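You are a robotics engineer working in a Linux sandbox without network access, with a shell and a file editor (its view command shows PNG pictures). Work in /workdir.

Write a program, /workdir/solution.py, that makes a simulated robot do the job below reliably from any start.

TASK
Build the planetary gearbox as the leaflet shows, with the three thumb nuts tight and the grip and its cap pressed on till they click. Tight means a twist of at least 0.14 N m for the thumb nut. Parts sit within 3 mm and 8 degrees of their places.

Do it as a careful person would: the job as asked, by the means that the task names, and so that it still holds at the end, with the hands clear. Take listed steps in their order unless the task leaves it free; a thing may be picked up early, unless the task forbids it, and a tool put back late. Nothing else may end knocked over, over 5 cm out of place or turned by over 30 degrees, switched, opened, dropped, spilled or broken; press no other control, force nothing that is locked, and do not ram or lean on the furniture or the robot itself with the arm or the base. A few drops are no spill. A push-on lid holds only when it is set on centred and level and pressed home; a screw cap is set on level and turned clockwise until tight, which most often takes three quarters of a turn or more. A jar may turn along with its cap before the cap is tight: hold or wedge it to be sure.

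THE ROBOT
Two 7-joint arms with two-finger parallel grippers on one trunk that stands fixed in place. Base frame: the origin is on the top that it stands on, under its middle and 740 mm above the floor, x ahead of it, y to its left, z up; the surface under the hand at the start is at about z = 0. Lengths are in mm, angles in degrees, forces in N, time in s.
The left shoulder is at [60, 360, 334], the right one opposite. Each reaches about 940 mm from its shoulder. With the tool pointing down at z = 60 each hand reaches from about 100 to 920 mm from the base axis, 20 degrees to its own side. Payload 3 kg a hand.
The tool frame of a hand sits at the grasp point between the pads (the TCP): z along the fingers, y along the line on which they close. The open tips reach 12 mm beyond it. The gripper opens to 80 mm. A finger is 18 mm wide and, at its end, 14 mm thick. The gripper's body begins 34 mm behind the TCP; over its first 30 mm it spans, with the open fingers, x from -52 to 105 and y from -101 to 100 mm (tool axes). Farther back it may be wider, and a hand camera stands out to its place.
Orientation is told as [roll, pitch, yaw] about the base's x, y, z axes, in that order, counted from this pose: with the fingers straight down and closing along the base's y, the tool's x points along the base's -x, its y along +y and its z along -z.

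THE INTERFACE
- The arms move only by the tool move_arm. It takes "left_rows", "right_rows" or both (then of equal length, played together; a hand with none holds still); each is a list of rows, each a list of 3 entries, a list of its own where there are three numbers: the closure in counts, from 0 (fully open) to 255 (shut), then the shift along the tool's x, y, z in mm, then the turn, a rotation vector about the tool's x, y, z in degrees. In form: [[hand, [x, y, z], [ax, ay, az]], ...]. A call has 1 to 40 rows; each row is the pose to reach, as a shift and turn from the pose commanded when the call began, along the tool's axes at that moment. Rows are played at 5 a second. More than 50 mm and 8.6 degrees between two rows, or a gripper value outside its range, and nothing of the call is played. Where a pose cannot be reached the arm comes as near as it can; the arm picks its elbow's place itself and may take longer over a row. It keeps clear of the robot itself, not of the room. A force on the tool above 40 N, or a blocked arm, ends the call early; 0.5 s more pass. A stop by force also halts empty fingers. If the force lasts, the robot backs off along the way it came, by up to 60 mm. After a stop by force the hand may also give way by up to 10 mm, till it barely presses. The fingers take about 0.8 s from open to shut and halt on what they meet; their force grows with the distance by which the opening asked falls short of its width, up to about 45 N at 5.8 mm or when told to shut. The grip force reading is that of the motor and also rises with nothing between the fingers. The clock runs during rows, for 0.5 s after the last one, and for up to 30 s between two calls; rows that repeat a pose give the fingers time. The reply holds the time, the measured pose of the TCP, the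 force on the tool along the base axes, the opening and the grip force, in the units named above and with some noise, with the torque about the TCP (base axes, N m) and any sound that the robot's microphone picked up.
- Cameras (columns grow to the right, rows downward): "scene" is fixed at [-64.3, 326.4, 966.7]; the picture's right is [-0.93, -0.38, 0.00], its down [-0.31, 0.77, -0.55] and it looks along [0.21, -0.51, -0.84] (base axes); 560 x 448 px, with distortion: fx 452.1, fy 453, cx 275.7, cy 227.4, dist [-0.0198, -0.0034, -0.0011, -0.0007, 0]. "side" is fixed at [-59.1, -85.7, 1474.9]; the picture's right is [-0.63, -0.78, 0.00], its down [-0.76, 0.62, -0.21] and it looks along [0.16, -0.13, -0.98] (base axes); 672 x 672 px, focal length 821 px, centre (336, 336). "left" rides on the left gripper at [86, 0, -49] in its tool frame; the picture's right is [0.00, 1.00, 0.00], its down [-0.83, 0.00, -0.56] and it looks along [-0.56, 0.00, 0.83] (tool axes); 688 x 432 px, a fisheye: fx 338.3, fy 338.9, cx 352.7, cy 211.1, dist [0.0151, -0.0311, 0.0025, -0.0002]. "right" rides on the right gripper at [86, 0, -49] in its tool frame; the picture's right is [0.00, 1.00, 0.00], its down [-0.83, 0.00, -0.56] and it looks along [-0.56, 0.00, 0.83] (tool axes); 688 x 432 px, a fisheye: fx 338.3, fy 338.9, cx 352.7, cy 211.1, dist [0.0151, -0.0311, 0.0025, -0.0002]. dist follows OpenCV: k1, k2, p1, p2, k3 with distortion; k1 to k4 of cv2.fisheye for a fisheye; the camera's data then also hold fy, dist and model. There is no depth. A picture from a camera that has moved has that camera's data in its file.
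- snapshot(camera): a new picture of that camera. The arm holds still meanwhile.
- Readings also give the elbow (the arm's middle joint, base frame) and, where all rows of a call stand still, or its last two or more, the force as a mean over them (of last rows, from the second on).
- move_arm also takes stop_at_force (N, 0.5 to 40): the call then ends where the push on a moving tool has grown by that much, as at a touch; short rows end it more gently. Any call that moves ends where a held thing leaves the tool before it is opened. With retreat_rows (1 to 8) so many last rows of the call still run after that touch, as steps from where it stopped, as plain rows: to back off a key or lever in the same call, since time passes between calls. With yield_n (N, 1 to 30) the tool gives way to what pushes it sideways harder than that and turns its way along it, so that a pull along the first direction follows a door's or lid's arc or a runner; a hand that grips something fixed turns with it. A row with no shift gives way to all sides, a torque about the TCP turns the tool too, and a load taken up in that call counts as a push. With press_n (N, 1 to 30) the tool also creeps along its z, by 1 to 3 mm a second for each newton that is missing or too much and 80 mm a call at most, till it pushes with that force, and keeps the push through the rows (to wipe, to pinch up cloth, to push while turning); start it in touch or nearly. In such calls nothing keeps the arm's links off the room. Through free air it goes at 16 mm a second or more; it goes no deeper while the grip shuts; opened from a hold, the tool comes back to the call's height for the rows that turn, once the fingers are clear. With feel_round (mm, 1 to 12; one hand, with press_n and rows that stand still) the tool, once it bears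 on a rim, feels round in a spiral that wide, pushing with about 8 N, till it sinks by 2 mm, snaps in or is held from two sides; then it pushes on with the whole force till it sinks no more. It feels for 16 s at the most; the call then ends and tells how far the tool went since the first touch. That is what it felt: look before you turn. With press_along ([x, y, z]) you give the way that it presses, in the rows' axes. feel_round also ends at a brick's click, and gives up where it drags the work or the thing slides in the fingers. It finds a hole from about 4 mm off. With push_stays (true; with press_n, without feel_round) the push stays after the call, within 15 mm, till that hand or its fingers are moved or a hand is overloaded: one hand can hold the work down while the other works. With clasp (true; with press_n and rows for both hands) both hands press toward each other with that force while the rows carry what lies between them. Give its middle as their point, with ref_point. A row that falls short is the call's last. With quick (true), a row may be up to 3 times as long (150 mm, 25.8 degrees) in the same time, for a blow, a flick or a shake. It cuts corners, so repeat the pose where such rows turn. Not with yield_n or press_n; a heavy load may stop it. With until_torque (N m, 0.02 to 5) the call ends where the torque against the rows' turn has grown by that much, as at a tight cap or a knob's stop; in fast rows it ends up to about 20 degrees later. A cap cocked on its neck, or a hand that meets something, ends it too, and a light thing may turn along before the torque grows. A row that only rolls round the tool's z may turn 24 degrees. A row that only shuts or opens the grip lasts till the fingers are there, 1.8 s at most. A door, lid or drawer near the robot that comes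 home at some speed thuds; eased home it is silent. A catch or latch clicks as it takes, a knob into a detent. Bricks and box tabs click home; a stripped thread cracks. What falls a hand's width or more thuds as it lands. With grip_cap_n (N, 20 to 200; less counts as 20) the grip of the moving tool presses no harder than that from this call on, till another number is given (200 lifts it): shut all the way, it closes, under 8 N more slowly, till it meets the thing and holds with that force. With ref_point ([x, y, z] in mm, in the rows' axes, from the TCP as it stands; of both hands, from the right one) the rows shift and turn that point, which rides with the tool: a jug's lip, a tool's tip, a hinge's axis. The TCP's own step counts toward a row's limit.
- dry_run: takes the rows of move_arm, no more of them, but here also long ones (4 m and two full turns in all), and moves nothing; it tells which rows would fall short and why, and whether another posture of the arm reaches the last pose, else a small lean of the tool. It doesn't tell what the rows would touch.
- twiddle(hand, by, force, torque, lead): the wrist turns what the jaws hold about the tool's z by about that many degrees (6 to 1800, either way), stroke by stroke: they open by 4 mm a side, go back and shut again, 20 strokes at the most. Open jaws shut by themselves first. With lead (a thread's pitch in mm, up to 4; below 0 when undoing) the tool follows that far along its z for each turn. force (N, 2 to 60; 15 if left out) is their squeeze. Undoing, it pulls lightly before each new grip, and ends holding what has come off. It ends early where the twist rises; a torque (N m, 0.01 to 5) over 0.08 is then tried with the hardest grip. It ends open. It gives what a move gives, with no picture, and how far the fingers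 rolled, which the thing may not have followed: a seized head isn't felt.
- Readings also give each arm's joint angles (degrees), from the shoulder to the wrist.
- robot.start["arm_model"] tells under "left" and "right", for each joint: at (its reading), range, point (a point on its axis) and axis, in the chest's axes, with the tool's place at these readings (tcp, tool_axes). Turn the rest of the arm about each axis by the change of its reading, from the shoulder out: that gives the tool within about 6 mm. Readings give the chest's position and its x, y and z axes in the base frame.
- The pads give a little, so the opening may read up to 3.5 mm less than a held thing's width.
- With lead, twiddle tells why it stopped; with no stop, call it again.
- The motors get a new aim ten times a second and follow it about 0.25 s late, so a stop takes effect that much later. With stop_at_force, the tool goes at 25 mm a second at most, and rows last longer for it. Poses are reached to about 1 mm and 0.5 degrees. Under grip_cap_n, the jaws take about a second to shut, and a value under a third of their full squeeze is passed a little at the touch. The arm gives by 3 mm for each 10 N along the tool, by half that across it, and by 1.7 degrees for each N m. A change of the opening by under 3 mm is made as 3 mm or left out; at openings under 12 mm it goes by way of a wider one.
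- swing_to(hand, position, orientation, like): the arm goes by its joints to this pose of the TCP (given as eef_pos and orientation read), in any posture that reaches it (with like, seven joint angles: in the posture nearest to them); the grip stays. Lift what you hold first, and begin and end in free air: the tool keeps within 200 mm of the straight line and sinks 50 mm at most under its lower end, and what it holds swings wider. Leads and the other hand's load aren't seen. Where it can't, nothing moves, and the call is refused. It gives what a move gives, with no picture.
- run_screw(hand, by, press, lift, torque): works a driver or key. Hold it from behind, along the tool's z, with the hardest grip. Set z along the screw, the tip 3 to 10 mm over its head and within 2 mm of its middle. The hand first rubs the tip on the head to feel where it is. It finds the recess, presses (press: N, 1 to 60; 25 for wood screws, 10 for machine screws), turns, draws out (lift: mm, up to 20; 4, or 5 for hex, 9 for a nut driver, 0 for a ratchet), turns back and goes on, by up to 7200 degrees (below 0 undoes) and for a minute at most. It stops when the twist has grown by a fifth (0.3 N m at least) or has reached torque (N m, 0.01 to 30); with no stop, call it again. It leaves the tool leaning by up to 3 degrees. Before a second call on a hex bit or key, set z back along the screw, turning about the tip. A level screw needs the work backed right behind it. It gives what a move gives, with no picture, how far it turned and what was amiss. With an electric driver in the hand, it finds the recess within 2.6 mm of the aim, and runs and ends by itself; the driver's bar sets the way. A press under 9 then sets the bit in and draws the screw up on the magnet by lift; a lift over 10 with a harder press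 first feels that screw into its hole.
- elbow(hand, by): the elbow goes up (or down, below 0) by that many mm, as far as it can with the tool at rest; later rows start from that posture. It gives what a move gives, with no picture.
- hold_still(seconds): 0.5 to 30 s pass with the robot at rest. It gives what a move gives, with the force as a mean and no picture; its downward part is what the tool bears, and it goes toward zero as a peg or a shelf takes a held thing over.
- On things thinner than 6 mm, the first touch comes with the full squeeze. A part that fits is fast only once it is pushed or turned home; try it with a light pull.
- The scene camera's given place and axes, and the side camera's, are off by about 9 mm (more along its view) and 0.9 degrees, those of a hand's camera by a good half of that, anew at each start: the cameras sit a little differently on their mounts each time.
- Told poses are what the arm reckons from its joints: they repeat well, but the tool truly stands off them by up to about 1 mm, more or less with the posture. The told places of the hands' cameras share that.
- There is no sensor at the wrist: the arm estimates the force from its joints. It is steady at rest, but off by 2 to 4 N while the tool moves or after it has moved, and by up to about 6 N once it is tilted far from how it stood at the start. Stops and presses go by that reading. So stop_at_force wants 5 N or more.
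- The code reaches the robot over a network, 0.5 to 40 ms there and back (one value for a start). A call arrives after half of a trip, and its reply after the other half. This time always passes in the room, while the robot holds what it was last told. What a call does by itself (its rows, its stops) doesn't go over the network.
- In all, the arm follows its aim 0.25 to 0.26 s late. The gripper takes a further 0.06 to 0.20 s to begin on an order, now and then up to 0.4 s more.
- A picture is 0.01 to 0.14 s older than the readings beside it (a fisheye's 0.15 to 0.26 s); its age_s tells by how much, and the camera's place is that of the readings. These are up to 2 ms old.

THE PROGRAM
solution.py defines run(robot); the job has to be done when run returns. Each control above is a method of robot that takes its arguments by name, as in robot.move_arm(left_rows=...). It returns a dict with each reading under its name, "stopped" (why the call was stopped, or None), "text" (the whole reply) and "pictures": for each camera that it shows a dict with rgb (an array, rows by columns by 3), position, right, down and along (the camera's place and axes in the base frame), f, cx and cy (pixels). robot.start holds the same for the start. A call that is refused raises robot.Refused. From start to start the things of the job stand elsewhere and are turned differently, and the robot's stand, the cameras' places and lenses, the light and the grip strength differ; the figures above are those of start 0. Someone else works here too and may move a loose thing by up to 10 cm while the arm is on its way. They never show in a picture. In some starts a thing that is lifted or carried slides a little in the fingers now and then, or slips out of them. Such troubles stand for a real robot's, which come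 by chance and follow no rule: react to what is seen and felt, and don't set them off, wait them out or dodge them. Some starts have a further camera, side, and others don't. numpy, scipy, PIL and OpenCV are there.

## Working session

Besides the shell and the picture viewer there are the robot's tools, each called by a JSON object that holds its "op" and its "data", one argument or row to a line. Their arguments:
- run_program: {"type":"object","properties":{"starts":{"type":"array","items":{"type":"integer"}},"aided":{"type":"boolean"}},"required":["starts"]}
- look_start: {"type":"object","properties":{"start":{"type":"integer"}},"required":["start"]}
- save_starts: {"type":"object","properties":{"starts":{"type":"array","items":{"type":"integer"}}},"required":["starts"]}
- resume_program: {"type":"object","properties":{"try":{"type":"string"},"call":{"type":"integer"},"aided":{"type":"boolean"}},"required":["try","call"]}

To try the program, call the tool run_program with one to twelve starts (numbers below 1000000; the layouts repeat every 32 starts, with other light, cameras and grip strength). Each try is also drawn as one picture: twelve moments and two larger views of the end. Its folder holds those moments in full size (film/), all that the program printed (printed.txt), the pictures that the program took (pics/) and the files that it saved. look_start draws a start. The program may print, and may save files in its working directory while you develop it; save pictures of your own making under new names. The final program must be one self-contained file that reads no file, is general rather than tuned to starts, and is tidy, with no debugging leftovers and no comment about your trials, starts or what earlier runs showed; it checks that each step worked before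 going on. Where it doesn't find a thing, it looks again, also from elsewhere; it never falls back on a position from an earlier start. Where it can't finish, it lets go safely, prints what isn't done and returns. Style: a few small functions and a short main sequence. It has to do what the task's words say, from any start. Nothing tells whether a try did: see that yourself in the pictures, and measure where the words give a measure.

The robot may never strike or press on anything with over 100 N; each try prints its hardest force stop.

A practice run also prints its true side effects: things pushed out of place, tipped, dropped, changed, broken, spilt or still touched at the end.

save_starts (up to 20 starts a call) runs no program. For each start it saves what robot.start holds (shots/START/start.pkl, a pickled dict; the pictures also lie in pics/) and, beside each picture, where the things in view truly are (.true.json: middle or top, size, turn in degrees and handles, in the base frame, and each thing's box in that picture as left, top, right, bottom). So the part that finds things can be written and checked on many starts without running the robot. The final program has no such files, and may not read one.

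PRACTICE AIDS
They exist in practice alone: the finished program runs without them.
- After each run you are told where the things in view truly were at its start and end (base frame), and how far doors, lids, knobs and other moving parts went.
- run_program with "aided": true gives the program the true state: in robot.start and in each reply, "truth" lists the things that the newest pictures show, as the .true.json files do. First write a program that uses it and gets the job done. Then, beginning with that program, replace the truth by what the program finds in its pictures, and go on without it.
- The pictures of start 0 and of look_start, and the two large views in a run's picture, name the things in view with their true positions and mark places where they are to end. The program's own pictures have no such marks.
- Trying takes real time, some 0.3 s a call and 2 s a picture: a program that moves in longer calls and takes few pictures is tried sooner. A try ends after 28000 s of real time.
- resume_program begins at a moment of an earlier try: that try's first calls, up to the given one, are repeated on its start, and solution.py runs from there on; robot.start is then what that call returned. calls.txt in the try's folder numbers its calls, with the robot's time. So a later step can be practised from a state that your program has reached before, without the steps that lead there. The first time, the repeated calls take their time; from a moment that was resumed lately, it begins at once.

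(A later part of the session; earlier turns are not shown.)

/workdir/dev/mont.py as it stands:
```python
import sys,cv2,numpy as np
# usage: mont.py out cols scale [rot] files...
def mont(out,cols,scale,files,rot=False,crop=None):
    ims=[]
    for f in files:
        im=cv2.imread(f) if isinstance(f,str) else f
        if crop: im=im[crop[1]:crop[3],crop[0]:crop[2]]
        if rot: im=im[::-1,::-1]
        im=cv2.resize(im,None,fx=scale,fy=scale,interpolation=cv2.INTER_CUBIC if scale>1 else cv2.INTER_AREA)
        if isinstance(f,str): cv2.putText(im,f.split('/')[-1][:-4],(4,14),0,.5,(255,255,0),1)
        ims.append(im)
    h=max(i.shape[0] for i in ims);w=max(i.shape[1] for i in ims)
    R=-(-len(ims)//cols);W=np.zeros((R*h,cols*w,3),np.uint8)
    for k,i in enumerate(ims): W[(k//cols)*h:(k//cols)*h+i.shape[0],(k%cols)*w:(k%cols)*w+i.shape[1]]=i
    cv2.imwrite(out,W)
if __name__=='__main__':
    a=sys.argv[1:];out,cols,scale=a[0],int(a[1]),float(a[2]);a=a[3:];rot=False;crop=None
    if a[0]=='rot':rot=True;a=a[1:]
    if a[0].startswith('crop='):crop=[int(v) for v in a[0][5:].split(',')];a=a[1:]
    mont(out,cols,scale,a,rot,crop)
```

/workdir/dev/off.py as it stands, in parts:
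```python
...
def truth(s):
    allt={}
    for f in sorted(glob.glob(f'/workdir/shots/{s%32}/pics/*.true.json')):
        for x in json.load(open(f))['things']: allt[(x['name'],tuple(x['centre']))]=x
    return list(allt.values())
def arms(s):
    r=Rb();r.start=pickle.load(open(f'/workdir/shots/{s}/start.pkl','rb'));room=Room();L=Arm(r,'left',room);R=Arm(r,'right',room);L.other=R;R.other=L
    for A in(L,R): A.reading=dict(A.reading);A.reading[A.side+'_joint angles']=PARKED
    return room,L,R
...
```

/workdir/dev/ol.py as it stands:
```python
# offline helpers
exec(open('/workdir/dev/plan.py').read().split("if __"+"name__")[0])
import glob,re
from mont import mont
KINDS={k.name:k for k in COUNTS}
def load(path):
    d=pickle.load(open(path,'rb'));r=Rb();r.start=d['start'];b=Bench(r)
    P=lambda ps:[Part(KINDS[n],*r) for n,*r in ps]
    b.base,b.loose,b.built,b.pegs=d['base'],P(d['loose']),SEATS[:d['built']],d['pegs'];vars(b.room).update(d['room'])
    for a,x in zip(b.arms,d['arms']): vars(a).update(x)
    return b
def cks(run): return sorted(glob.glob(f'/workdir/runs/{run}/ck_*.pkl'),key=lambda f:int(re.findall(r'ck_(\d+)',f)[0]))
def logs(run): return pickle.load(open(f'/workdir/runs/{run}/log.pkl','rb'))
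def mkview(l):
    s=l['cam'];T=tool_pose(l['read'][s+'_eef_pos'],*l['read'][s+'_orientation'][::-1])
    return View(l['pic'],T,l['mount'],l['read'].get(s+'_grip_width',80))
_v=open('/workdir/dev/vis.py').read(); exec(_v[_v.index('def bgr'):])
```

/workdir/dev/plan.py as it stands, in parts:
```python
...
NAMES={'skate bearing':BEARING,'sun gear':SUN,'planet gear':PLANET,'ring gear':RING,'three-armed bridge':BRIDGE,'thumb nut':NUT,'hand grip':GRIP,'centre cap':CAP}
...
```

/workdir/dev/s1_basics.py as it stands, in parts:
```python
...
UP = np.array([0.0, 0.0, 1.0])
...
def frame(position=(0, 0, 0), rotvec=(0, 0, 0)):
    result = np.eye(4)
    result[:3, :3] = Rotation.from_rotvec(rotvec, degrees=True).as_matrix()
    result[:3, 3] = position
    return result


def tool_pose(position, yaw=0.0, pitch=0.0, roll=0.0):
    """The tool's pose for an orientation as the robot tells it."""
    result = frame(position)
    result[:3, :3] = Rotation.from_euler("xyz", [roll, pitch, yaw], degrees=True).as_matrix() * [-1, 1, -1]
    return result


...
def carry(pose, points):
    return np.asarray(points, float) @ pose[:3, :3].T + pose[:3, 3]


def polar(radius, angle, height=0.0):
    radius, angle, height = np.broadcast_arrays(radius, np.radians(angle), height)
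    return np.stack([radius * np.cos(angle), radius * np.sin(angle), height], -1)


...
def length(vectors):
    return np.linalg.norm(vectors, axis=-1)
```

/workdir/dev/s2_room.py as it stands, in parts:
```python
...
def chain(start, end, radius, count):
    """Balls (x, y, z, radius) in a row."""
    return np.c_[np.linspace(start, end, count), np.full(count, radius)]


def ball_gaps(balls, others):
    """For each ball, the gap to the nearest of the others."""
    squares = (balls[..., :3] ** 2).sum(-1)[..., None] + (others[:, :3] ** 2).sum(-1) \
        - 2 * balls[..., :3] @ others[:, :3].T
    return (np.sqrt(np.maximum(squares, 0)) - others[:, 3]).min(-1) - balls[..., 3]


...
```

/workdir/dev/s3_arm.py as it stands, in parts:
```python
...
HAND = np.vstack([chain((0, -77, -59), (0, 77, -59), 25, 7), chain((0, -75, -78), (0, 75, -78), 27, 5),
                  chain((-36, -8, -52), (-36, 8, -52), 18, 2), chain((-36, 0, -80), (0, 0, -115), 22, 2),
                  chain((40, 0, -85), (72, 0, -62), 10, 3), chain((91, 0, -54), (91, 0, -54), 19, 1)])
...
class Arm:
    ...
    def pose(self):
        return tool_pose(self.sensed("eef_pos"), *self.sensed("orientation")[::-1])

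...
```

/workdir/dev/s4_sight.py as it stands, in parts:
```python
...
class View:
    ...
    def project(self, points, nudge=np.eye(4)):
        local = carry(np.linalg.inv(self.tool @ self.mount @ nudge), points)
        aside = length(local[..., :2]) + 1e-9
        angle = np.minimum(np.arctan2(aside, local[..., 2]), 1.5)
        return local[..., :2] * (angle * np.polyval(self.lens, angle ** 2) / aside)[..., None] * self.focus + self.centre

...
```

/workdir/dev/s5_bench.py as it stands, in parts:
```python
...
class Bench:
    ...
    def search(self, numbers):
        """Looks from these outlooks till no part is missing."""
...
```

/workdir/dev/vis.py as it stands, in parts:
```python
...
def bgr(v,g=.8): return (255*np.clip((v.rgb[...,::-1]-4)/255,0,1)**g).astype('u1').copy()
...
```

```bash
cd /workdir/runs/017_start23; grep -E 'TOUCH|^no|stop_at' out.txt | cut -c1-200; python3 - <<'E'
import pickle,re,collections,numpy as np
res=pickle.load(open('probe.pkl','rb'));T=collections.defaultdict(dict)
for r in res:
    m=re.search(r'\(row (\d+): ([^;]*); short by ([\d.]+) mm and ([\d.]+)',r['txt'])
    if not m: s='ok'
    else:
        k=int(m[1]);why=m[2];why='' if 'body' in why else 'A' if 'other' in why else 'j'+''.join(re.findall(r'\d',why)[:-1]) if 'joint' in why else 'P'
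        s=('%.0f'%(r['rs'][k-2]+float(m[3])) if k>2 else f'row{k}')+why
    T[(r['phi'],r['lean'],r['z'])][r['yaw']]=s+('F' if abs(r['q'][4])>90 else '')
Y=(-50,-40,-30,-15,0,15,30,40,50)
print(' '*16,' '.join('%8d'%y for y in Y))
for k,v in T.items(): print('%-16s'%str(k).replace(' ','').replace("'",''),' '.join('%8s'%v.get(y,'-') for y in Y))
E
grep -c 'no option' out.txt; grep -c ' T ' out.txt; ls pics
```

```text
#7 r move_ stop_at_force=5 t16.9 [259.1, -526.9, 15.5] [-0.1, 30.1, -40.0] F [1.4, -1.1, 0.3] Mz 0.0 w 79.9 {'stopped': "stopped in row 34 (right hand): FORCE"}
TOUCH 30 [259.1, -526.9, 15.5] [-0.2, 30.1, -40.0] [1.5, -0.9, -0.2] [0.17, 0.16, 0.01]
#11 r move_ stop_at_force=5 t29.1 [258.8, -527.4, 15.3] [-0.1, 44.8, -39.9] F [0.9, -1.2, 0.8] Mz -0.06 w 79.9 {'stopped': "stopped in row 33 (right hand): FORCE"}
TOUCH 45 [258.8, -527.4, 15.3] [-0.1, 44.8, -39.9] [0.9, -1.1, 0.6] [-0.05, 0.03, -0.05]
#15 r move_ stop_at_force=5 t40.9 [258.9, -527.1, 14.8] [-0.1, 50.1, -39.9] F [1.4, -1.1, -1.2] Mz -0.08 w 79.9 {'stopped': "stopped in row 32 (right hand): FORCE"}
TOUCH 50 [258.9, -527.1, 14.8] [-0.1, 50.1, -40.0] [1.5, -1.1, -1.6] [0.1, 0.16, -0.11]
#19 r move_ stop_at_force=5 t52.9 [259.0, -527.1, 16.8] [0.2, 54.8, -39.7] F [1.9, -0.1, -0.3] Mz -0.01 w 79.9 {'stopped': "stopped in row 31 (right hand): FORCE"}
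TOUCH 55 [259.0, -527.1, 16.9] [0.2, 54.8, -39.7] [1.9, -0.3, -0.3] [-0.05, 0.19, -0.01]
#23 r move_ stop_at_force=5 t63.3 [259.3, -527.2, 22.6] [0.2, 59.9, -39.7] F [1.0, -1.0, -0.7] Mz -0.07 w 79.9 {'stopped': "stopped in row 25 (right hand): FORCE"}
TOUCH 60 [259.3, -527.2, 22.7] [0.2, 59.9, -39.7] [1.0, -0.9, -0.6] [-0.16, 0.11, -0.06]
#27 r move_ stop_at_force=5 t72.4 [259.2, -527.3, 28.5] [-0.1, 65.0, -39.9] F [2.0, -0.6, -0.5] Mz -0.01 w 79.9 {'stopped': "stopped in row 19 (right hand): FORCE"}
TOUCH 65 [259.2, -527.3, 28.5] [-0.1, 65.0, -39.9] [2.0, -0.6, -0.8] [-0.05, 0.16, -0.01]
#32 r move_ stop_at_force=5 t87.9 [350.3, -604.0, 15.0] [-0.1, -20.0, -39.8] F [-2.3, 1.1, 4.6] Mz 0.19 w 79.9 {'stopped': "stopped in row 34 (right hand): FORCE"}
TOUCH -20 [350.4, -604.0, 15.1] [-0.1, -20.0, -39.8] [-0.6, -0.3, 1.0] [0.25, -0.02, 0.08]
#36 r move_ stop_at_force=5 t95.6 [352.4, -605.0, 50.4] [0.1, -24.1, -39.9] F [0.3, -1.4, -1.0] Mz 0.21 w 79.9 
TOUCH -25 [352.4, -605.0, 50.4] [0.1, -24.1, -39.9] [0.3, -1.4, -1.0] [0.17, 0.03, 0.18]
#42 r move_ stop_at_force=5 t112.6 [350.8, -603.9, 15.3] [0.1, -29.8, -40.3] F [-0.1, -0.4, -0.3] Mz 0.12 w 79.9 {'stopped': "stopped in row 32 (right hand): FORCE"}
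TOUCH -30 [350.8, -603.9, 15.3] [0.1, -29.8, -40.3] [-0.3, -0.3, -0.4] [0.0, -0.18, 0.11]
#46 r move_ stop_at_force=5 t125.1 [351.0, -604.0, 15.3] [-0.1, -35.0, -40.2] F [0.4, 0.3, 2.5] Mz 0.1 w 79.9 {'stopped': "stopped in row 33 (right hand): FORCE"}
TOUCH -35 [351.0, -604.0, 15.4] [-0.1, -35.0, -40.2] [0.6, 0.4, 2.3] [0.09, 0.02, 0.12]
                      -50      -40      -30      -15        0       15       30       40       50
(0,45,16)             134      136      137      137      136      138      137      134      140
(0,50,18)             134      129      130      128      127      129      129      129      140
(0,55,21)             135      124      121      119      117      120      121      131      140
(0,60,26)             141      132      121      110      108      114      128      137      145
(-60,45,16)           125      128      129      129      128      129      128      125      133
(-60,50,18)           124      121      121      120      119      121      121      122      132
(-60,55,21)           126      115      113      111      109      112      113      123      133
(-60,60,26)           133      123      112      101      100      107      121      130      138
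(-90,45,16)           158      143      128      125      124      126      125      122      128
(-90,50,18)           156      141      125      116      115      117      117      117      128
(-90,55,21)           154      138      122      108      106      108      110      119      128
(-90,60,26)           152      136      124      114      101      102      116      125      133
(112,45,16)           140      132     row2        -        -        -        -        -        -
(112,50,18)           138      127        -        -        -        -        -        -        -
(-112,45,16)         row2      169      153      134      128      128      125      125      127
(-112,50,18)         row2      166      150      133      118      115      116      115      125
(-112,55,21)         row2      164      148      134      120      106      108      116      125
(-112,60,26)         row2      161      152      141      128      114      113      123      131
11
20
000_left.json
000_left.png
000_right.json
000_right.png
000_scene.json
000_scene.png
000_side.json
000_side.png
031_scene.json
031_scene.png
032_right.json
032_right.png
059_scene.json
059_scene.png
060_right.json
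060_right.png
```

```bash
cd /workdir/dev
python3 - <<'E'
exec(open("/workdir/dev/ol.py").read())
for s in range(32):
    o=[]
    for t in truth(s):
        if t['name'] in NAMES:
            p=np.array(t['centre'][:2]);d=[length(p),length(p-[60,360]),length(p-[60,-360])]
            if d[0]<150: o.append(f"M{d[0]:.0f} {t['name']} {p}")
            if min(d[1:])<185: o.append(f"S{min(d[1:]):.0f} {t['name']} {p}")
    if o: print(s,o)
ims=[]
for run,i in(('014_start70',10),('014_start70',21),('014_start64',10),('014_start64',21)):
    L=logs(run);b=load(cks(run)[0]);l=L[i];l['mount']=b.arms[l['cam']=='left'].mount;v=mkview(l);im=bgr(v,.5)
    c=v.project(np.array([0,0,80.]));k=3;M=np.array([[k,0,330-k*c[0]],[0,k,240-k*c[1]]]);im=cv2.warpAffine(im,M,(660,480),flags=cv2.INTER_CUBIC)
    def dots(P,col):
        for q in v.project(P): cv2.circle(im,tuple((M@[*q,1]).round().astype(int).tolist()),1,col,-1)
    a=np.arange(0,360,10)
    dots(polar(51,a,0)+[-3,0,0],(0,255,0));dots(polar(51,a,53)+[-3,0,0],(0,255,0));dots(polar(40,a,100)+[-3,0,0],(255,0,0))
    for z,col in((111,(0,0,255)),):
        for p,q in(((77,-25),(77,25)),((77,25),(-95,25)),((77,-25),(-95,-25))): dots(np.linspace((*p,z),(*q,z),15),col)
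    print(l['tag'],v.tool[:3,3]);ims.append(im)
mont('/tmp/a.png',2,1,ims)
E
```

```text
0 ['M141 thumb nut [141.   5.]']
1 ['S178 centre cap [ 220. -281.]']
2 ['M148 three-armed bridge [132.  66.]']
3 ['S184 planet gear [ 206. -248.]', 'S159 thumb nut [ 14. 208.]']
4 ['M148 skate bearing [123.  82.]', 'M127 skate bearing [118.  46.]', 'S178 thumb nut [238. 350.]']
5 ['M110 sun gear [110.  10.]', 'S136 planet gear [ 156. -264.]', 'M109 planet gear [ 56. -94.]', 'M149 thumb nut [120.  88.]']
6 ['S173 skate bearing [ 213. -279.]', 'S159 skate bearing [ 212. -315.]', 'S155 thumb nut [201. 425.]', 'M130 hand grip [  66. -112.]']
7 ['S154 ring gear [213. 345.]', 'S107 thumb nut [ 57. 467.]']
9 ['S165 skate bearing [ 140. -216.]']
10 ['M143 planet gear [127. -65.]', 'S174 hand grip [ 213. -278.]']
11 ['M149 thumb nut [ 40. 144.]']
12 ['M127 skate bearing [117. -50.]', 'M145 skate bearing [117. -86.]', 'S143 planet gear [ 165. -263.]']
13 ['S184 planet gear [ 208. -470.]', 'S142 thumb nut [135. 240.]', 'M115 thumb nut [97. 62.]']
14 ['M131 sun gear [110.  72.]', 'S153 planet gear [  78. -208.]', 'S141 thumb nut [198. 391.]', 'S183 thumb nut [171. 215.]']
15 ['S158 planet gear [  54. -202.]', 'S141 thumb nut [100. 225.]', 'M130 hand grip [  76. -106.]', 'S136 centre cap [ 164. -273.]']
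16 ['S150 hand grip [  54. -510.]', 'S112 centre cap [ 172. -368.]']
17 ['M97 planet gear [ 41. -88.]', 'S156 hand grip [ 171. -250.]']
18 ['S169 planet gear [ 228. -378.]', 'M139 hand grip [139.   8.]']
19 ['S170 skate bearing [ 161. -223.]', 'S163 skate bearing [ 182. -252.]', 'S163 skate bearing [ 203. -281.]', 'S172 skate bearing [ 225. -310.]', 'S136 thumb nut [184. 305.]']
20 ['S161 planet gear [ 152. -228.]']
21 ['M104 planet gear [95. 42.]', 'S113 thumb nut [111. 461.]']
22 ['M137 thumb nut [122.  62.]']
24 ['S171 skate bearing [ 156. -218.]', 'S161 skate bearing [ 175. -248.]']
25 ['S156 thumb nut [212. 324.]']
26 ['S173 planet gear [ 191. -247.]', 'M87 planet gear [ 86. -13.]', 'M107 hand grip [ 70. -81.]']
27 ['S176 ring gear [236. 371.]']
28 ['M125 planet gear [ 99. -76.]']
29 ['S138 planet gear [  98. -227.]', 'M107 planet gear [ 94. -51.]']
30 ['S174 sun gear [ 230. -322.]', 'S141 thumb nut [131. 238.]']
31 ['S172 skate bearing [ 217. -289.]', 'S159 skate bearing [ 215. -325.]', 'S135 thumb nut [119. 239.]', 'S112 centre cap [  18. -256.]']
outlook [215.7  96.1 287.9]
outlook [215.8 -96.4 288. ]
outlook [216.2  96.6 288.2]
calibrate [ 339.9 -200.2   99.4]
```

View /tmp/a.png

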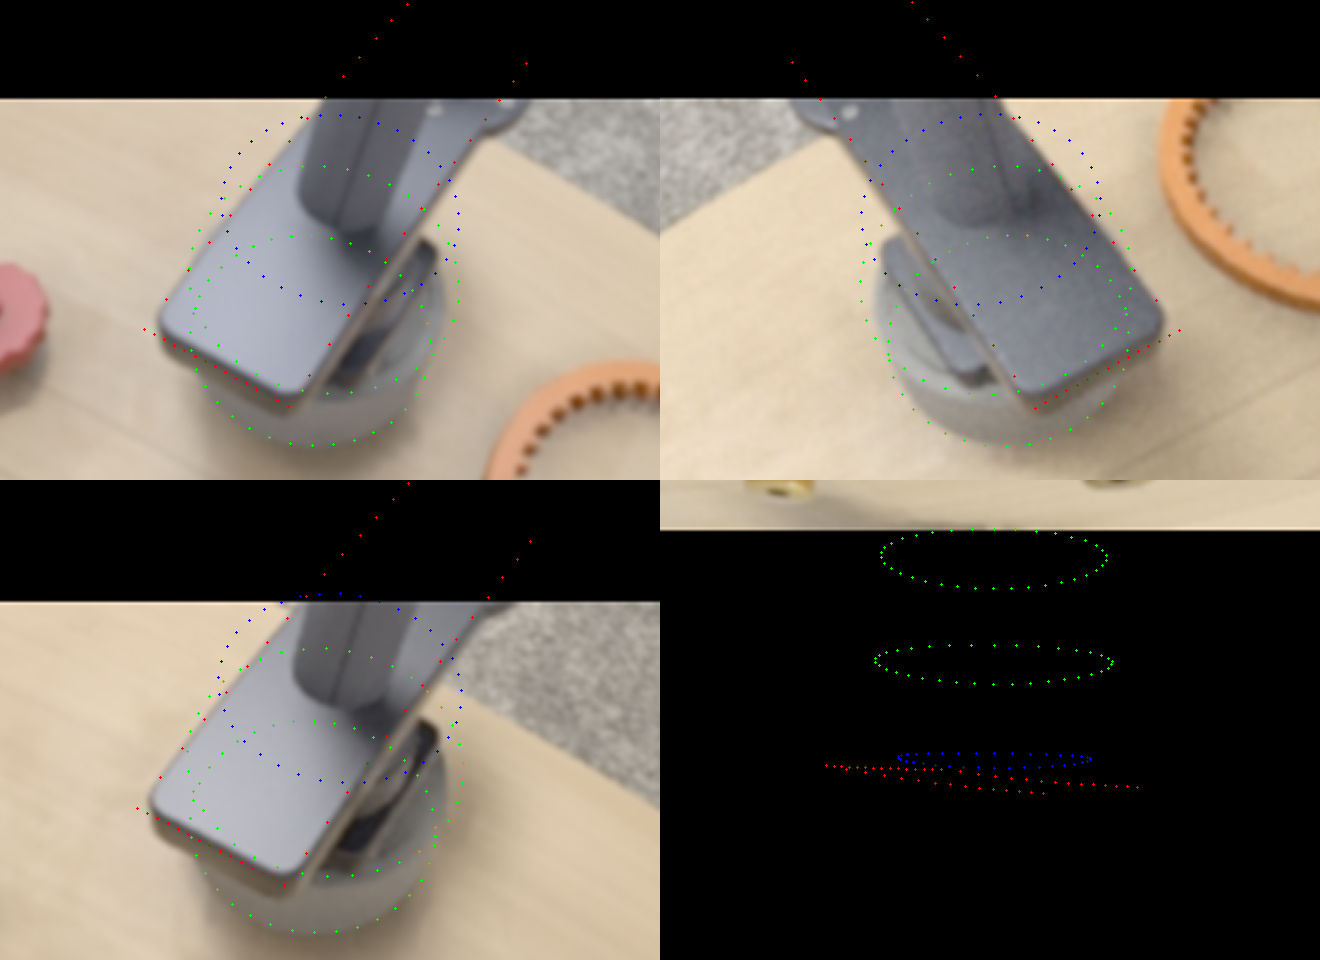

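```bash
cd /workdir/dev; cat > t12.py <<'E'
exec(open("/workdir/dev/ol.py").read())
def P(c,phi,r,z,yaw,lean,roll=0): return frame(np.r_[c,0]+polar(r,phi,z),(phi+yaw)*UP)@frame(rotvec=(0,lean,0))@tool_pose((0,0,0))
D=[]
for run in('016','017'):
  for r in pickle.load(open(f'/workdir/runs/{run}_start23/probe.pkl','rb')):
    m=re.search(r'\(row (\d+): ([^;]*); short by ([\d.]+) mm and ([\d.]+)',r['txt'])
    if m and int(m[1])>2 and 'body' in m[2] and r['name']!='mast':
        rr=min(r['rs'][int(m[1])-2]+float(m[3]),r['rs'][int(m[1])-3]+1);D.append((r,rr,P((0,0),r['phi'],rr,r['z'],r['yaw'],r['lean']),36 if run=='016' else 80))
print(len(D))
T=np.array([d[2] for d in D]);op=np.array([d[3] for d in D])
def box(x,y,z,n=5): return np.array(np.meshgrid(np.linspace(*x,n),np.linspace(*y,n),np.linspace(*z,n))).reshape(3,-1).T
def gaps(p,which=False):
    H=np.vstack([HAND,chain((0,0,-245),(0,0,-135),47,4)])
    B=np.concatenate([np.einsum('nab,kb->nka',T[:,:3,:3],H[:,:3])+T[:,None,:3,3],np.broadcast_to(H[:,3:],(len(T),len(H),1))],-1)
    g=G(B,p)
    return g.argmin(1) if which else g.min(1)
def G1(B,p):
    return ball_gaps(B,chain(p[:3],p[3:6],p[6],6))
for G,p0 in((G1,[0,0,70,-60,0,70,100]),):
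    f=least_squares(gaps,p0,loss='soft_l1',f_scale=2);r=gaps(f.x);print(f.x,np.percentile(r,[0,5,25,50,75,95,100]))
    w=gaps(f.x,True)
    for k in np.unique(w): print(k,(w==k).sum(),np.percentile(r[w==k],[0,50,100]))
    for d,x,k in zip(D,r,w):
        if abs(x)>6: print(d[0]['name'],d[0]['phi'],d[0]['yaw'],d[0]['lean'],d[0]['z'],'%.0f res %.0f'%(d[1],x),k)
E
python3 t12.py | head -80
```

```text
273
[   5.1    6.3   71.1 -100.7  -20.7  -28.3  102.3] [-10.5  -7.1  -3.   -0.3   4.6  19.   66.6]
0 60 [-8.8 -0.  19.5]
6 48 [-7.2  2.6 22.4]
7 5 [-0.3  2.3  7.1]
11 5 [-6.  -2.3 18.1]
12 16 [-7.7 -1.  66.6]
13 12 [-6.3 -4.4 31.3]
14 2 [-10.5  -9.1  -7.7]
19 122 [-10.1  -1.1  23.1]
22 2 [16.9 16.9 16.9]
23 1 [14.9 14.9 14.9]
other 45 0 0 15 212 res -8 19
other 45 0 25 15 175 res -10 19
other 45 0 -25 15 247 res 20 19
other 45 0 45 15 138 res -8 19
other 45 30 -25 15 212 res 12 19
other 45 30 -45 15 253 res 17 22
other 45 60 0 60 194 res 7 6
other 45 90 0 15 205 res -7 6
other 45 120 0 60 194 res 7 6
other 45 150 25 15 212 res 18 11
other 45 180 0 15 155 res -11 14
other 45 180 25 15 215 res 15 23
other 45 180 -45 15 110 res -6 12
other 45 210 0 15 155 res -8 12
other 45 210 25 15 201 res 7 7
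other 45 210 45 15 253 res 17 22
own 0 60 0 60 197 res 11 6
own 0 150 0 60 186 res 31 13
own 0 180 0 15 155 res -8 14
own 0 180 0 60 175 res 20 12
own 0 240 0 60 193 res 7 0
own 0 300 0 60 190 res 8 0
own 0 0 25 15 171 res -10 19
own 0 0 25 60 170 res 9 19
own 0 30 25 60 173 res 23 19
own 0 210 -25 15 170 res 31 12
own 0 210 -25 60 198 res 67 12
own 0 0 45 15 135 res -7 19
own 0 30 45 60 132 res 19 19
own 0 180 -45 15 106 res -8 12
own 0 210 -45 60 132 res 22 12
own 90 120 0 60 194 res 7 6
own 90 210 0 60 166 res 11 12
own 90 240 0 60 190 res 7 0
own 90 300 0 60 194 res 7 0
own 90 0 45 15 136 res -7 19
own 90 150 -45 15 114 res -6 13
own 90 150 -45 60 132 res 21 13
own 90 180 -45 15 109 res -6 13
own 90 330 45 60 132 res 17 19
own 0 0 45 16 135 res -7 19
own 0 -50 55 21 135 res 12 0
own 0 40 55 21 129 res 9 19
own 0 50 55 21 140 res 7 6
own 0 -50 60 26 141 res 19 0
own 0 -40 60 26 132 res 20 19
own 0 -30 60 26 120 res 10 19
own 0 30 60 26 128 res 17 19
own 0 40 60 26 137 res 22 6
own 0 50 60 26 144 res 13 6
own -60 -50 45 16 123 res -9 0
own -60 0 45 16 126 res -8 19
own -60 -50 50 18 123 res -6 0
own -60 0 50 18 117 res -6 19
own -60 40 55 21 123 res 11 19
own -60 50 55 21 132 res 7 6
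own -60 -50 60 26 132 res 7 0
own -60 -40 60 26 123 res 14 0
own -60 -30 60 26 111 res 9 19
own -60 30 60 26 120 res 17 19
own -60 40 60 26 129 res 21 6
own -60 50 60 26 138 res 14 6
own -90 0 45 16 123 res -8 19
own -90 40 55 21 117 res 9 19
own -90 50 55 21 126 res 6 6
own -90 -15 60 26 114 res 15 19
own -90 30 60 26 114 res 15 19
own -90 40 60 26 125 res 22 6
```

```bash
cd /workdir/dev; cat > t13.py <<'E'
src=open('/workdir/dev/t12.py').read();exec(src[:src.index('def box')])
def hand(p):
    bx,by,bz,bz2,cx,cy,cz,cz2,kx,ky,kz,kz2=p[:12]
    pts=[(x*bx,y,z) for x in(-1,1) for y in np.linspace(-by,by,15) for z in(bz,(bz+bz2)/2,bz2)]
    pts+=[(x,y*cy,z) for x in np.linspace(30,cx,6) for y in(-1,0,1) for z in(cz,cz2)]
    pts+=[(kx,y*ky,z) for y in(-1,0,1) for z in(kz,(kz+kz2)/2,kz2)]
    return np.vstack([np.c_[pts,np.zeros(len(pts))],chain((0,0,-245),(0,0,-135),47,4)])
def gaps(p,which=False):
    H=hand(p[7:])
    B=np.concatenate([np.einsum('nab,kb->nka',T[:,:3,:3],H[:,:3])+T[:,None,:3,3],np.broadcast_to(H[:,3:],(len(T),len(H),1))],-1)
    g=ball_gaps(B,chain(p[:3],p[3:6],p[6],8))
    return g.argmin(1) if which else g.min(1)
p0=[5,6,71,-100,-20,20,102,25,100,-38,-100,105,15,-40,-70,-52,20,-46,-90]
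keep=np.array([not(d[0]['name']=='own' and d[0]['z']==60) and abs(d[0]['q'][4])<90 or d[0]['z']==15 and d[0]['lean']==0 for d in D])
f=least_squares(lambda p:np.r_[gaps(p)[keep],(p-p0)/30],p0,loss='soft_l1',f_scale=1.5);r=gaps(f.x);print(f.x,np.percentile(r[keep],[0,5,25,50,75,95,100]))
w=gaps(f.x,True);H=hand(f.x[7:])
for d,x,k,kp in zip(D,r,w,keep):
    if abs(x)>5: print(d[0]['name'],d[0]['phi'],d[0]['yaw'],d[0]['lean'],d[0]['z'],'%.0f res %.0f'%(d[1],x),H[k],kp)
E
python3 t13.py | head -70
```

```text
273
[   6.5    5.4   84.6  -86.7   16.6    1.9  115.8   -2.3   83.9  -26.3  -92.5   84.1    5.7  -57.1  -94.2  -34.2   12.2  -53.8 -122. ] [-10.5  -4.4  -1.5  -0.1   1.3  10.2  34.6]
other 45 0 -25 15 247 res 8 [ 84.1   0.  -94.2   0. ] True
other 45 60 -45 15 224 res -6 [  2.3  83.9 -92.5   0. ] True
other 45 120 45 15 224 res -5 [ -2.3  83.9 -92.5   0. ] True
other 45 210 25 15 201 res -8 [   0.    0. -135.   47.] True
other 45 330 -25 15 204 res -7 [ 84.1  -5.7 -94.2   0. ] True
own 0 60 0 60 197 res 6 [  2.3  83.9 -26.3   0. ] False
own 0 150 0 60 186 res 31 [-34.2  12.2 -53.8   0. ] False
own 0 180 0 60 175 res 22 [-34.2   0.  -53.8   0. ] False
own 0 330 0 60 196 res 7 [ 84.1  -5.7 -57.1   0. ] False
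own 0 0 25 60 170 res 12 [ 84.1   5.7 -57.1   0. ] False
own 0 30 25 60 173 res 21 [ 84.1   5.7 -57.1   0. ] False
own 0 210 -25 15 170 res 35 [-34.2 -12.2 -53.8   0. ] True
own 0 210 -25 60 198 res 57 [ -2.3 -83.9 -26.3   0. ] False
own 0 30 45 60 132 res 7 [  2.3  71.9 -26.3   0. ] False
own 0 60 45 60 160 res -13 [  2.3  83.9 -26.3   0. ] False
own 0 210 -45 60 132 res 7 [ -2.3 -71.9 -26.3   0. ] False
own 90 150 0 60 159 res 7 [-34.2  12.2 -53.8   0. ] False
own 90 180 0 60 159 res 8 [-34.2  12.2 -53.8   0. ] False
own 90 210 0 60 166 res 8 [ -2.3 -83.9 -26.3   0. ] False
own 90 120 -45 60 160 res -12 [ -2.3  83.9 -26.3   0. ] False
own 90 150 -45 60 132 res 8 [ -2.3  71.9 -26.3   0. ] False
own 90 300 45 60 160 res -12 [  2.3 -83.9 -26.3   0. ] False
own 90 330 45 60 132 res 8 [  2.3 -71.9 -26.3   0. ] False
own 0 -50 60 26 141 res 6 [  2.3 -83.9 -26.3   0. ] True
own 0 -40 60 26 132 res 13 [  2.3 -71.9 -26.3   0. ] True
own 0 -30 60 26 120 res 10 [ 84.1  -5.7 -57.1   0. ] True
own 0 15 60 26 114 res 5 [ 84.1   5.7 -57.1   0. ] True
own 0 30 60 26 128 res 16 [  2.3  60.  -26.3   0. ] True
own 0 40 60 26 137 res 10 [  2.3  83.9 -26.3   0. ] True
own -60 -50 45 16 123 res -10 [  2.3 -83.9 -26.3   0. ] True
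own -60 50 45 16 132 res -5 [  2.3  83.9 -26.3   0. ] True
own -60 -50 50 18 123 res -9 [  2.3 -83.9 -26.3   0. ] True
own -60 -50 55 21 126 res -5 [  2.3 -83.9 -26.3   0. ] True
own -60 -40 60 26 123 res 8 [  2.3 -83.9 -26.3   0. ] True
own -60 -30 60 26 111 res 9 [ 84.1  -5.7 -57.1   0. ] True
own -60 30 60 26 120 res 14 [  2.3  71.9 -26.3   0. ] True
own -60 40 60 26 129 res 8 [  2.3  83.9 -26.3   0. ] True
own -90 -15 60 26 114 res 15 [  2.3 -83.9 -26.3   0. ] True
own -90 15 60 26 102 res 5 [ 84.1   5.7 -57.1   0. ] True
own -90 30 60 26 114 res 14 [  2.3  60.  -26.3   0. ] True
own -90 40 60 26 125 res 10 [  2.3  83.9 -26.3   0. ] True
own 112 -50 45 16 138 res -6 [  2.3 -83.9 -26.3   0. ] True
own -112 0 55 21 120 res 13 [  2.3 -83.9 -26.3   0. ] True
own -112 -15 60 26 141 res 13 [  2.3 -83.9 -26.3   0. ] True
own -112 0 60 26 126 res 21 [  2.3 -83.9 -26.3   0. ] True
own -112 15 60 26 114 res 18 [ 84.1   5.7 -57.1   0. ] True
own -112 30 60 26 111 res 14 [ 84.1   5.7 -57.1   0. ] True
own -112 40 60 26 123 res 11 [  2.3  83.9 -26.3   0. ] True
```

```bash
cd /workdir/dev; cat > t14.py <<'E'
exec(open("/workdir/dev/ol.py").read())
RN={k:n for n,k in NAMES.items()}
for s in (64,67,68,69,74,76,80,83,85,88,93):
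    L=logs(f'014_start{s}');out=[]
    for i,l in enumerate(L):
        if l['tag'] in('pick_up','lifted','take_aim','lowered') and l['truth']:
            c=l['cam'];T=tool_pose(l['read'][c+'_eef_pos'],*l['read'][c+'_orientation'][::-1]);w=l['read'][c+'_grip_width']
            t=min(l['truth'],key=lambda t:length(np.array(t['centre'])-T[:3,3]));p=carry(np.linalg.inv(T),t['centre'])
            if l['tag']=='pick_up' and 'held' not in l: continue
            if l['tag']=='pick_up': out.append(f"\n  {t['name'][:9]:9} {c[0]}")
            out.append(f"{l['tag'][:2]}[{p[0]:.1f} {p[1]:.1f} {p[2]:.1f}|t{t['tilt']:.0f} w{w:.1f}]")
            if l['tag']=='take_aim' and l.get('fits'): k=NAMES.get(t['name']);out.append('est %.1f'%(carry(np.linalg.inv(T),carry(l['fits'][1][1],k.height/2*UP))[2]) if k else '?')
    print(s,' '.join(out))
E
python3 t14.py; grep -n -B6 -A8 'left the tool' /workdir/runs/014_start93/out.txt | cut -c1-220 | head -40
```

```text
64 
  skate bea r pi[-0.8 -0.3 4.6|t0 w20.6] li[-0.3 -0.1 5.3|t0 w20.6] ta[-0.8 0.1 4.8|t0 w20.6] est 6.3 lo[-1.1 -0.2 5.1|t0 w20.6] 
  skate bea r pi[0.0 -0.7 4.7|t0 w20.9] li[-0.5 -0.2 5.3|t0 w20.9] ta[-1.0 0.4 4.8|t0 w20.9] est 5.8 lo[-0.4 0.2 4.8|t0 w20.9] 
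  skate bea r pi[0.2 -0.2 4.8|t0 w20.6] li[-0.4 -0.5 5.6|t0 w20.6] ta[-0.6 0.4 4.7|t0 w20.6] est 5.5 lo[-0.0 0.6 5.7|t1 w20.6] 
  skate bea r pi[-0.9 -0.2 4.8|t0 w20.6] li[-1.2 -0.5 5.0|t0 w20.6] ta[-1.0 -0.3 4.9|t0 w20.6] est 6.1 lo[-1.2 -0.1 5.5|t1 w20.6] 
  sun gear  r pi[0.1 0.3 5.0|t0 w17.4] li[-0.4 0.1 5.0|t0 w17.4] ta[-0.4 0.2 5.8|t0 w17.4] est 6.4 lo[0.0 -0.1 5.6|t0 w17.4] 
  planet ge r pi[-1.2 0.3 15.3|t0 w24.9] li[-1.0 0.7 14.9|t0 w24.9] ta[-0.8 0.2 15.1|t0 w24.9] est 15.9 lo[-0.5 0.5 14.8|t0 w24.9]
67 
  skate bea l pi[0.3 0.3 4.2|t0 w20.9] li[0.1 -0.4 5.2|t0 w20.9] ta[-0.0 0.2 5.0|t0 w20.9] est 5.1 lo[0.1 0.0 5.0|t0 w20.9] 
  skate bea l pi[0.2 -0.6 4.3|t0 w20.9] li[-0.1 -0.5 5.2|t0 w20.9] ta[-0.2 -0.1 4.5|t0 w20.9] est 5.0 lo[0.4 0.0 4.2|t1 w20.9] 
  skate bea l pi[0.4 -0.3 4.5|t0 w20.9] li[0.0 -0.3 5.3|t0 w20.9] ta[-0.4 -0.1 4.3|t0 w20.9] est 5.1 lo[0.4 0.1 4.8|t1 w20.9] 
  skate bea l pi[-0.8 0.2 4.4|t0 w20.9] li[-0.6 0.3 5.0|t0 w20.9] ta[-1.0 -0.3 5.0|t0 w20.9] est 4.4 lo[-0.2 -0.0 4.8|t2 w20.9] 
  sun gear  r pi[0.4 0.9 5.1|t0 w17.6] li[0.3 1.4 5.9|t0 w17.6] ta[0.0 1.0 5.7|t0 w17.6] est 5.8 lo[0.1 1.2 5.6|t0 w17.6] 
  planet ge r pi[1.2 1.3 16.1|t0 w24.5] li[0.9 0.5 15.5|t0 w24.5] ta[1.6 0.4 15.7|t0 w24.5] est 16.0 lo[1.8 1.5 15.3|t0 w24.5] 
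  planet ge r pi[1.4 0.3 15.0|t0 w24.5] li[0.9 0.5 15.0|t0 w24.5] ta[-0.3 1.2 14.6|t0 w24.5] est 14.9 lo[-0.2 1.5 14.4|t1 w24.5]
68 
  skate bea r pi[-0.8 -0.1 4.6|t0 w20.9] li[-1.3 -0.2 5.4|t0 w20.9] ta[-0.5 -0.7 5.6|t0 w20.9] est 5.4 lo[-0.7 -0.3 4.3|t6 w20.9] 
  skate bea r pi[0.3 0.3 4.5|t0 w20.9] li[0.2 -0.1 4.9|t0 w20.9] ta[-0.4 -0.7 5.0|t0 w20.9] est 5.8 lo[-0.1 -0.3 4.9|t0 w20.9] 
  skate bea r pi[0.1 0.2 4.8|t0 w20.9] li[-0.7 0.2 5.5|t0 w20.9] ta[0.1 -0.4 5.2|t0 w20.9] est 5.9 lo[1.4 -0.0 3.2|t2 w20.9] 
  skate bea r pi[-0.1 0.2 4.7|t0 w21.0] li[0.2 0.4 5.7|t0 w21.0] ta[0.4 -0.1 5.3|t0 w21.0] est 6.1 lo[0.2 -0.7 4.9|t1 w21.0] 
  sun gear  r pi[0.2 -0.6 4.8|t0 w17.4] li[-0.4 -0.2 5.0|t0 w17.4] ta[-0.2 -0.2 5.6|t0 w17.2] est 6.1 lo[0.0 -1.2 5.4|t0 w17.2] 
  planet ge r pi[0.3 -0.5 15.6|t0 w24.8] li[0.3 -0.9 15.7|t0 w24.8] ta[0.4 -0.4 15.7|t0 w24.8] est 16.0 lo[-0.4 -0.7 15.0|t1 w24.8] 
  planet ge r pi[-0.7 -0.5 15.8|t0 w25.1] li[-0.2 0.0 15.6|t0 w25.1] ta[-0.6 -0.3 15.4|t0 w25.1] est 16.4 lo[0.1 -0.3 15.2|t0 w25.1] 
  planet ge l pi[-0.2 -0.3 15.5|t0 w24.8] li[-0.6 0.6 15.3|t0 w24.8] ta[0.1 0.5 15.7|t0 w24.8] est 14.9 lo[0.2 0.2 15.4|t2 w24.8] 
  ring gear l pi[-0.2 68.0 10.4|t0 w16.2] li[-0.6 68.4 10.7|t0 w16.2] ta[0.8 68.0 10.2|t0 w16.2] est 10.0 lo[-35.2 45.2 4.4|t0 w16.2] 
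  three-arm r pi[30.0 8.3 17.7|t0 w14.1] li[30.3 8.1 17.4|t0 w14.1] ta[29.9 8.7 17.1|t0 w14.1] est 18.5 lo[24.4 -0.5 15.5|t0 w14.1]
69 
  skate bea l pi[-0.3 0.4 4.3|t0 w20.6] li[-0.8 0.7 5.1|t0 w20.6] ta[-0.2 0.4 4.6|t0 w20.6] est 6.1 lo[-0.6 0.7 5.2|t0 w20.6] 
  skate bea l pi[-0.9 0.7 5.0|t0 w20.6] li[-0.4 0.2 5.5|t0 w20.6] ta[-0.7 -0.1 7.2|t1 w20.8] est 8.4 lo[-0.7 0.4 6.3|t5 w20.8] 
  skate bea l pi[-0.3 0.4 4.5|t0 w20.6] li[-1.2 0.5 4.7|t0 w20.6] ta[-0.8 -0.1 5.0|t0 w20.6] est 6.2 lo[-1.0 0.9 5.0|t0 w20.6] 
  skate bea l pi[-1.3 0.5 5.3|t0 w20.6] li[-1.5 1.0 5.5|t0 w20.6] ta[-0.9 0.8 5.7|t1 w20.6] est 6.4 lo[-0.6 1.0 4.6|t7 w20.6] 
  sun gear  r pi[-2.2 0.3 5.5|t0 w16.8] li[-1.5 0.3 5.9|t0 w16.8] 
  sun gear  l pi[-1.5 0.9 4.9|t0 w16.8] li[-1.3 1.3 5.7|t0 w16.8] ta[-1.6 -0.0 5.0|t0 w16.8] est 6.3 lo[-1.5 0.3 5.3|t0 w16.8] 
  planet ge l pi[-0.8 0.9 15.5|t0 w24.6] li[-0.8 0.8 15.0|t0 w24.6] ta[-1.2 0.8 15.1|t0 w24.6] est 16.8 lo[-1.0 0.6 15.2|t0 w24.6]
74 
  skate bea r pi[-0.3 0.6 4.4|t0 w21.0] li[0.4 0.5 5.0|t0 w21.0] ta[-0.7 0.0 4.7|t0 w21.0] est 4.3 lo[-0.5 0.1 4.2|t0 w21.0] 
  skate bea r pi[1.0 -0.2 4.2|t0 w21.0] li[0.3 0.2 5.2|t0 w21.0] ta[0.5 -0.2 4.4|t0 w21.0] est 4.9 lo[0.6 0.1 4.5|t0 w21.0] 
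  skate bea l pi[-0.5 0.5 4.6|t0 w21.0] li[-0.4 0.3 4.6|t0 w21.0] ta[-0.1 -0.1 4.7|t0 w21.0] est 5.6 lo[-0.3 0.6 4.7|t0 w21.0] 
  skate bea l pi[-0.6 -0.3 4.7|t0 w21.0] li[-0.7 -0.1 5.8|t0 w21.0] ta[-0.4 -0.1 5.4|t0 w21.0] est 6.0 lo[0.0 0.2 4.8|t0 w21.0] 
  sun gear  l pi[-0.2 0.3 5.2|t0 w17.1] li[-0.2 0.4 6.1|t0 w17.1] ta[-0.5 0.1 5.6|t0 w17.1] est 6.1 lo[-0.3 -0.5 5.6|t0 w17.1] 
  planet ge l pi[-0.8 -0.2 15.8|t0 w24.9] li[-0.1 0.3 16.0|t0 w24.9] ta[-0.7 0.2 15.3|t0 w24.9] est 16.5 lo[-0.8 -0.0 15.2|t0 w24.9] 
  planet ge r pi[0.9 0.6 14.8|t0 w24.9] li[1.4 0.8 14.6|t0 w24.9] ta[1.2 -0.1 14.6|t0 w24.9] est 14.3 lo[1.0 -0.4 14.0|t0 w24.9]
76 
80 
83 
85 
  skate bea l pi[-0.7 -1.9 4.4|t0 w20.7] li[-0.4 -1.2 4.6|t0 w20.7] ta[-1.1 -1.5 5.3|t0 w20.7] est 5.9 lo[-1.3 -1.1 5.2|t1 w20.7] 
  skate bea l pi[-0.6 -2.1 4.2|t0 w20.7] li[-0.7 -1.2 4.5|t0 w20.7] ta[-0.6 -1.4 5.4|t0 w20.7] est 5.7 lo[-0.3 -1.2 5.0|t1 w20.7] 
  skate bea l pi[-0.1 -1.4 4.9|t0 w20.7] li[-0.0 -1.3 5.3|t0 w20.7] ta[-0.6 -1.0 5.2|t0 w20.7] est 6.1 lo[-0.9 -1.4 5.3|t0 w20.7] 
  skate bea l pi[-0.9 -1.5 4.2|t0 w20.7] li[-1.0 -1.1 4.2|t0 w20.7] ta[-1.6 -1.0 5.3|t1 w20.7] est 5.9 lo[-1.6 -1.3 5.3|t1 w20.7] 
  sun gear  r pi[-0.2 -0.1 5.3|t0 w17.0] li[-0.9 0.2 5.5|t0 w17.0] ta[-0.8 -0.8 5.3|t0 w17.0] est 6.8 lo[-0.8 -0.4 5.7|t0 w17.0] 
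  planet ge r pi[-0.6 0.1 15.6|t0 w24.8] li[-0.5 -0.3 15.0|t0 w24.8] ta[-0.4 -0.5 15.1|t0 w24.8] est 16.2 lo[-0.1 -0.3 15.0|t0 w24.8] 
  planet ge l pi[-2.6 -0.8 15.9|t0 w24.8] li[-2.1 -0.7 16.1|t0 w24.8] ta[-1.2 -0.9 16.3|t0 w24.8] est 17.6 lo[-2.3 -0.6 16.1|t0 w24.7] 
  planet ge r pi[-8.6 0.3 14.9|t0 w24.8] li[-8.7 0.2 14.1|t0 w24.8] 
  planet ge r pi[-0.6 -0.4 15.3|t0 w24.8] li[-0.9 -0.2 15.0|t0 w24.8] ta[-0.7 -0.3 15.3|t0 w24.8] est 16.2 lo[-0.8 -0.6 14.6|t0 w24.8] 
  ring gear r pi[-0.0 67.8 9.8|t0 w16.1] li[-0.2 67.9 10.8|t0 w16.1] ta[-1.0 67.9 9.9|t0 w16.1] est 11.4 lo[-34.7 44.3 4.0|t0 w16.1] 
  three-arm r pi[13.2 -0.2 17.4|t0 w14.2] li[13.3 -0.5 17.8|t0 w14.0] ta[13.2 -0.1 17.3|t0 w14.0] est 18.8 lo[13.5 -0.0 17.7|t0 w14.0]
88 
93 
  skate bea l pi[-1.6 0.0 4.4|t0 w20.7] li[-1.4 0.1 4.5|t0 w20.7] ta[-1.1 -0.5 4.6|t0 w20.7] est 4.3 lo[-1.6 -0.7 4.5|t9 w20.7] 
  skate bea l pi[-0.1 0.1 4.2|t0 w20.7] li[-0.9 -0.4 4.1|t0 w20.7] ta[-0.1 -0.4 4.9|t1 w20.7] est 4.4 lo[0.0 -0.1 4.5|t1 w20.7] 
  skate bea l pi[0.0 0.0 4.4|t0 w20.7] li[-0.1 -0.5 5.0|t0 w20.7] ta[0.2 -0.2 5.1|t0 w20.7] est 4.4 lo[-0.6 -0.4 4.7|t0 w20.7] 
  skate bea l pi[0.1 0.2 4.5|t0 w20.7] li[0.3 0.3 5.4|t0 w20.7] ta[-0.5 -0.3 5.4|t0 w20.7] est 4.7 lo[0.3 -0.3 4.5|t1 w20.7] 
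  sun gear  r pi[-0.4 -0.2 5.1|t0 w16.9] li[-0.6 -0.3 5.2|t0 w16.9]
177-#218 r move_  t245.9 [186.6, -33.1, 28.1] [0.1, 0.0, 34.7] F [-0.4, 1.2, -0.9] Mz -0.15 w 16.9 
178-#220 picture 55 pick_up
179-   fit pick_up sun gear at [187.39 -32.85  -1.21] yaw 4.7 tilt [0. 0.] moved [0.03 0.   0.  ] in tool [-0.79 -0.29 29.31] share [0.83]
180-#221 r move_  t248.0 [186.2, -33.1, 98.4] [0.1, 0.0, 34.7] F [-0.4, 0.1, -3.2] Mz 0.05 w 16.9 
181-held [ -0.79  -0.29  29.31 -46.62 173.83   0.15] True [ 65.5  -1.1   3.4 165.    0.5  16.   33.8]
182-#223 picture 56 build
183:#224 r swing  t250.4 [250.5, 21.9, 154.9] [0.1, 0.1, 42.3] F [-2.2, -0.3, -3.8] Mz 0.06 w 0.0 {'stopped': 'stopped (right hand): the held thing left the tool; the commanded pose is now the measured one', 'heard': 'th
184:TROUBLE stopped (right hand): the held thing left the tool; the commanded pose is now the measured one
185-CHECKPOINT 224 trouble
186-#226 picture 57 run
187-[]
188-#227 r move_  t252.4 [249.7, 21.3, 214.5] [0.1, 0.1, 42.2] F [-1.8, 0.5, -3.4] Mz -0.13 w 0.0 
189-#229 picture 58 run
```

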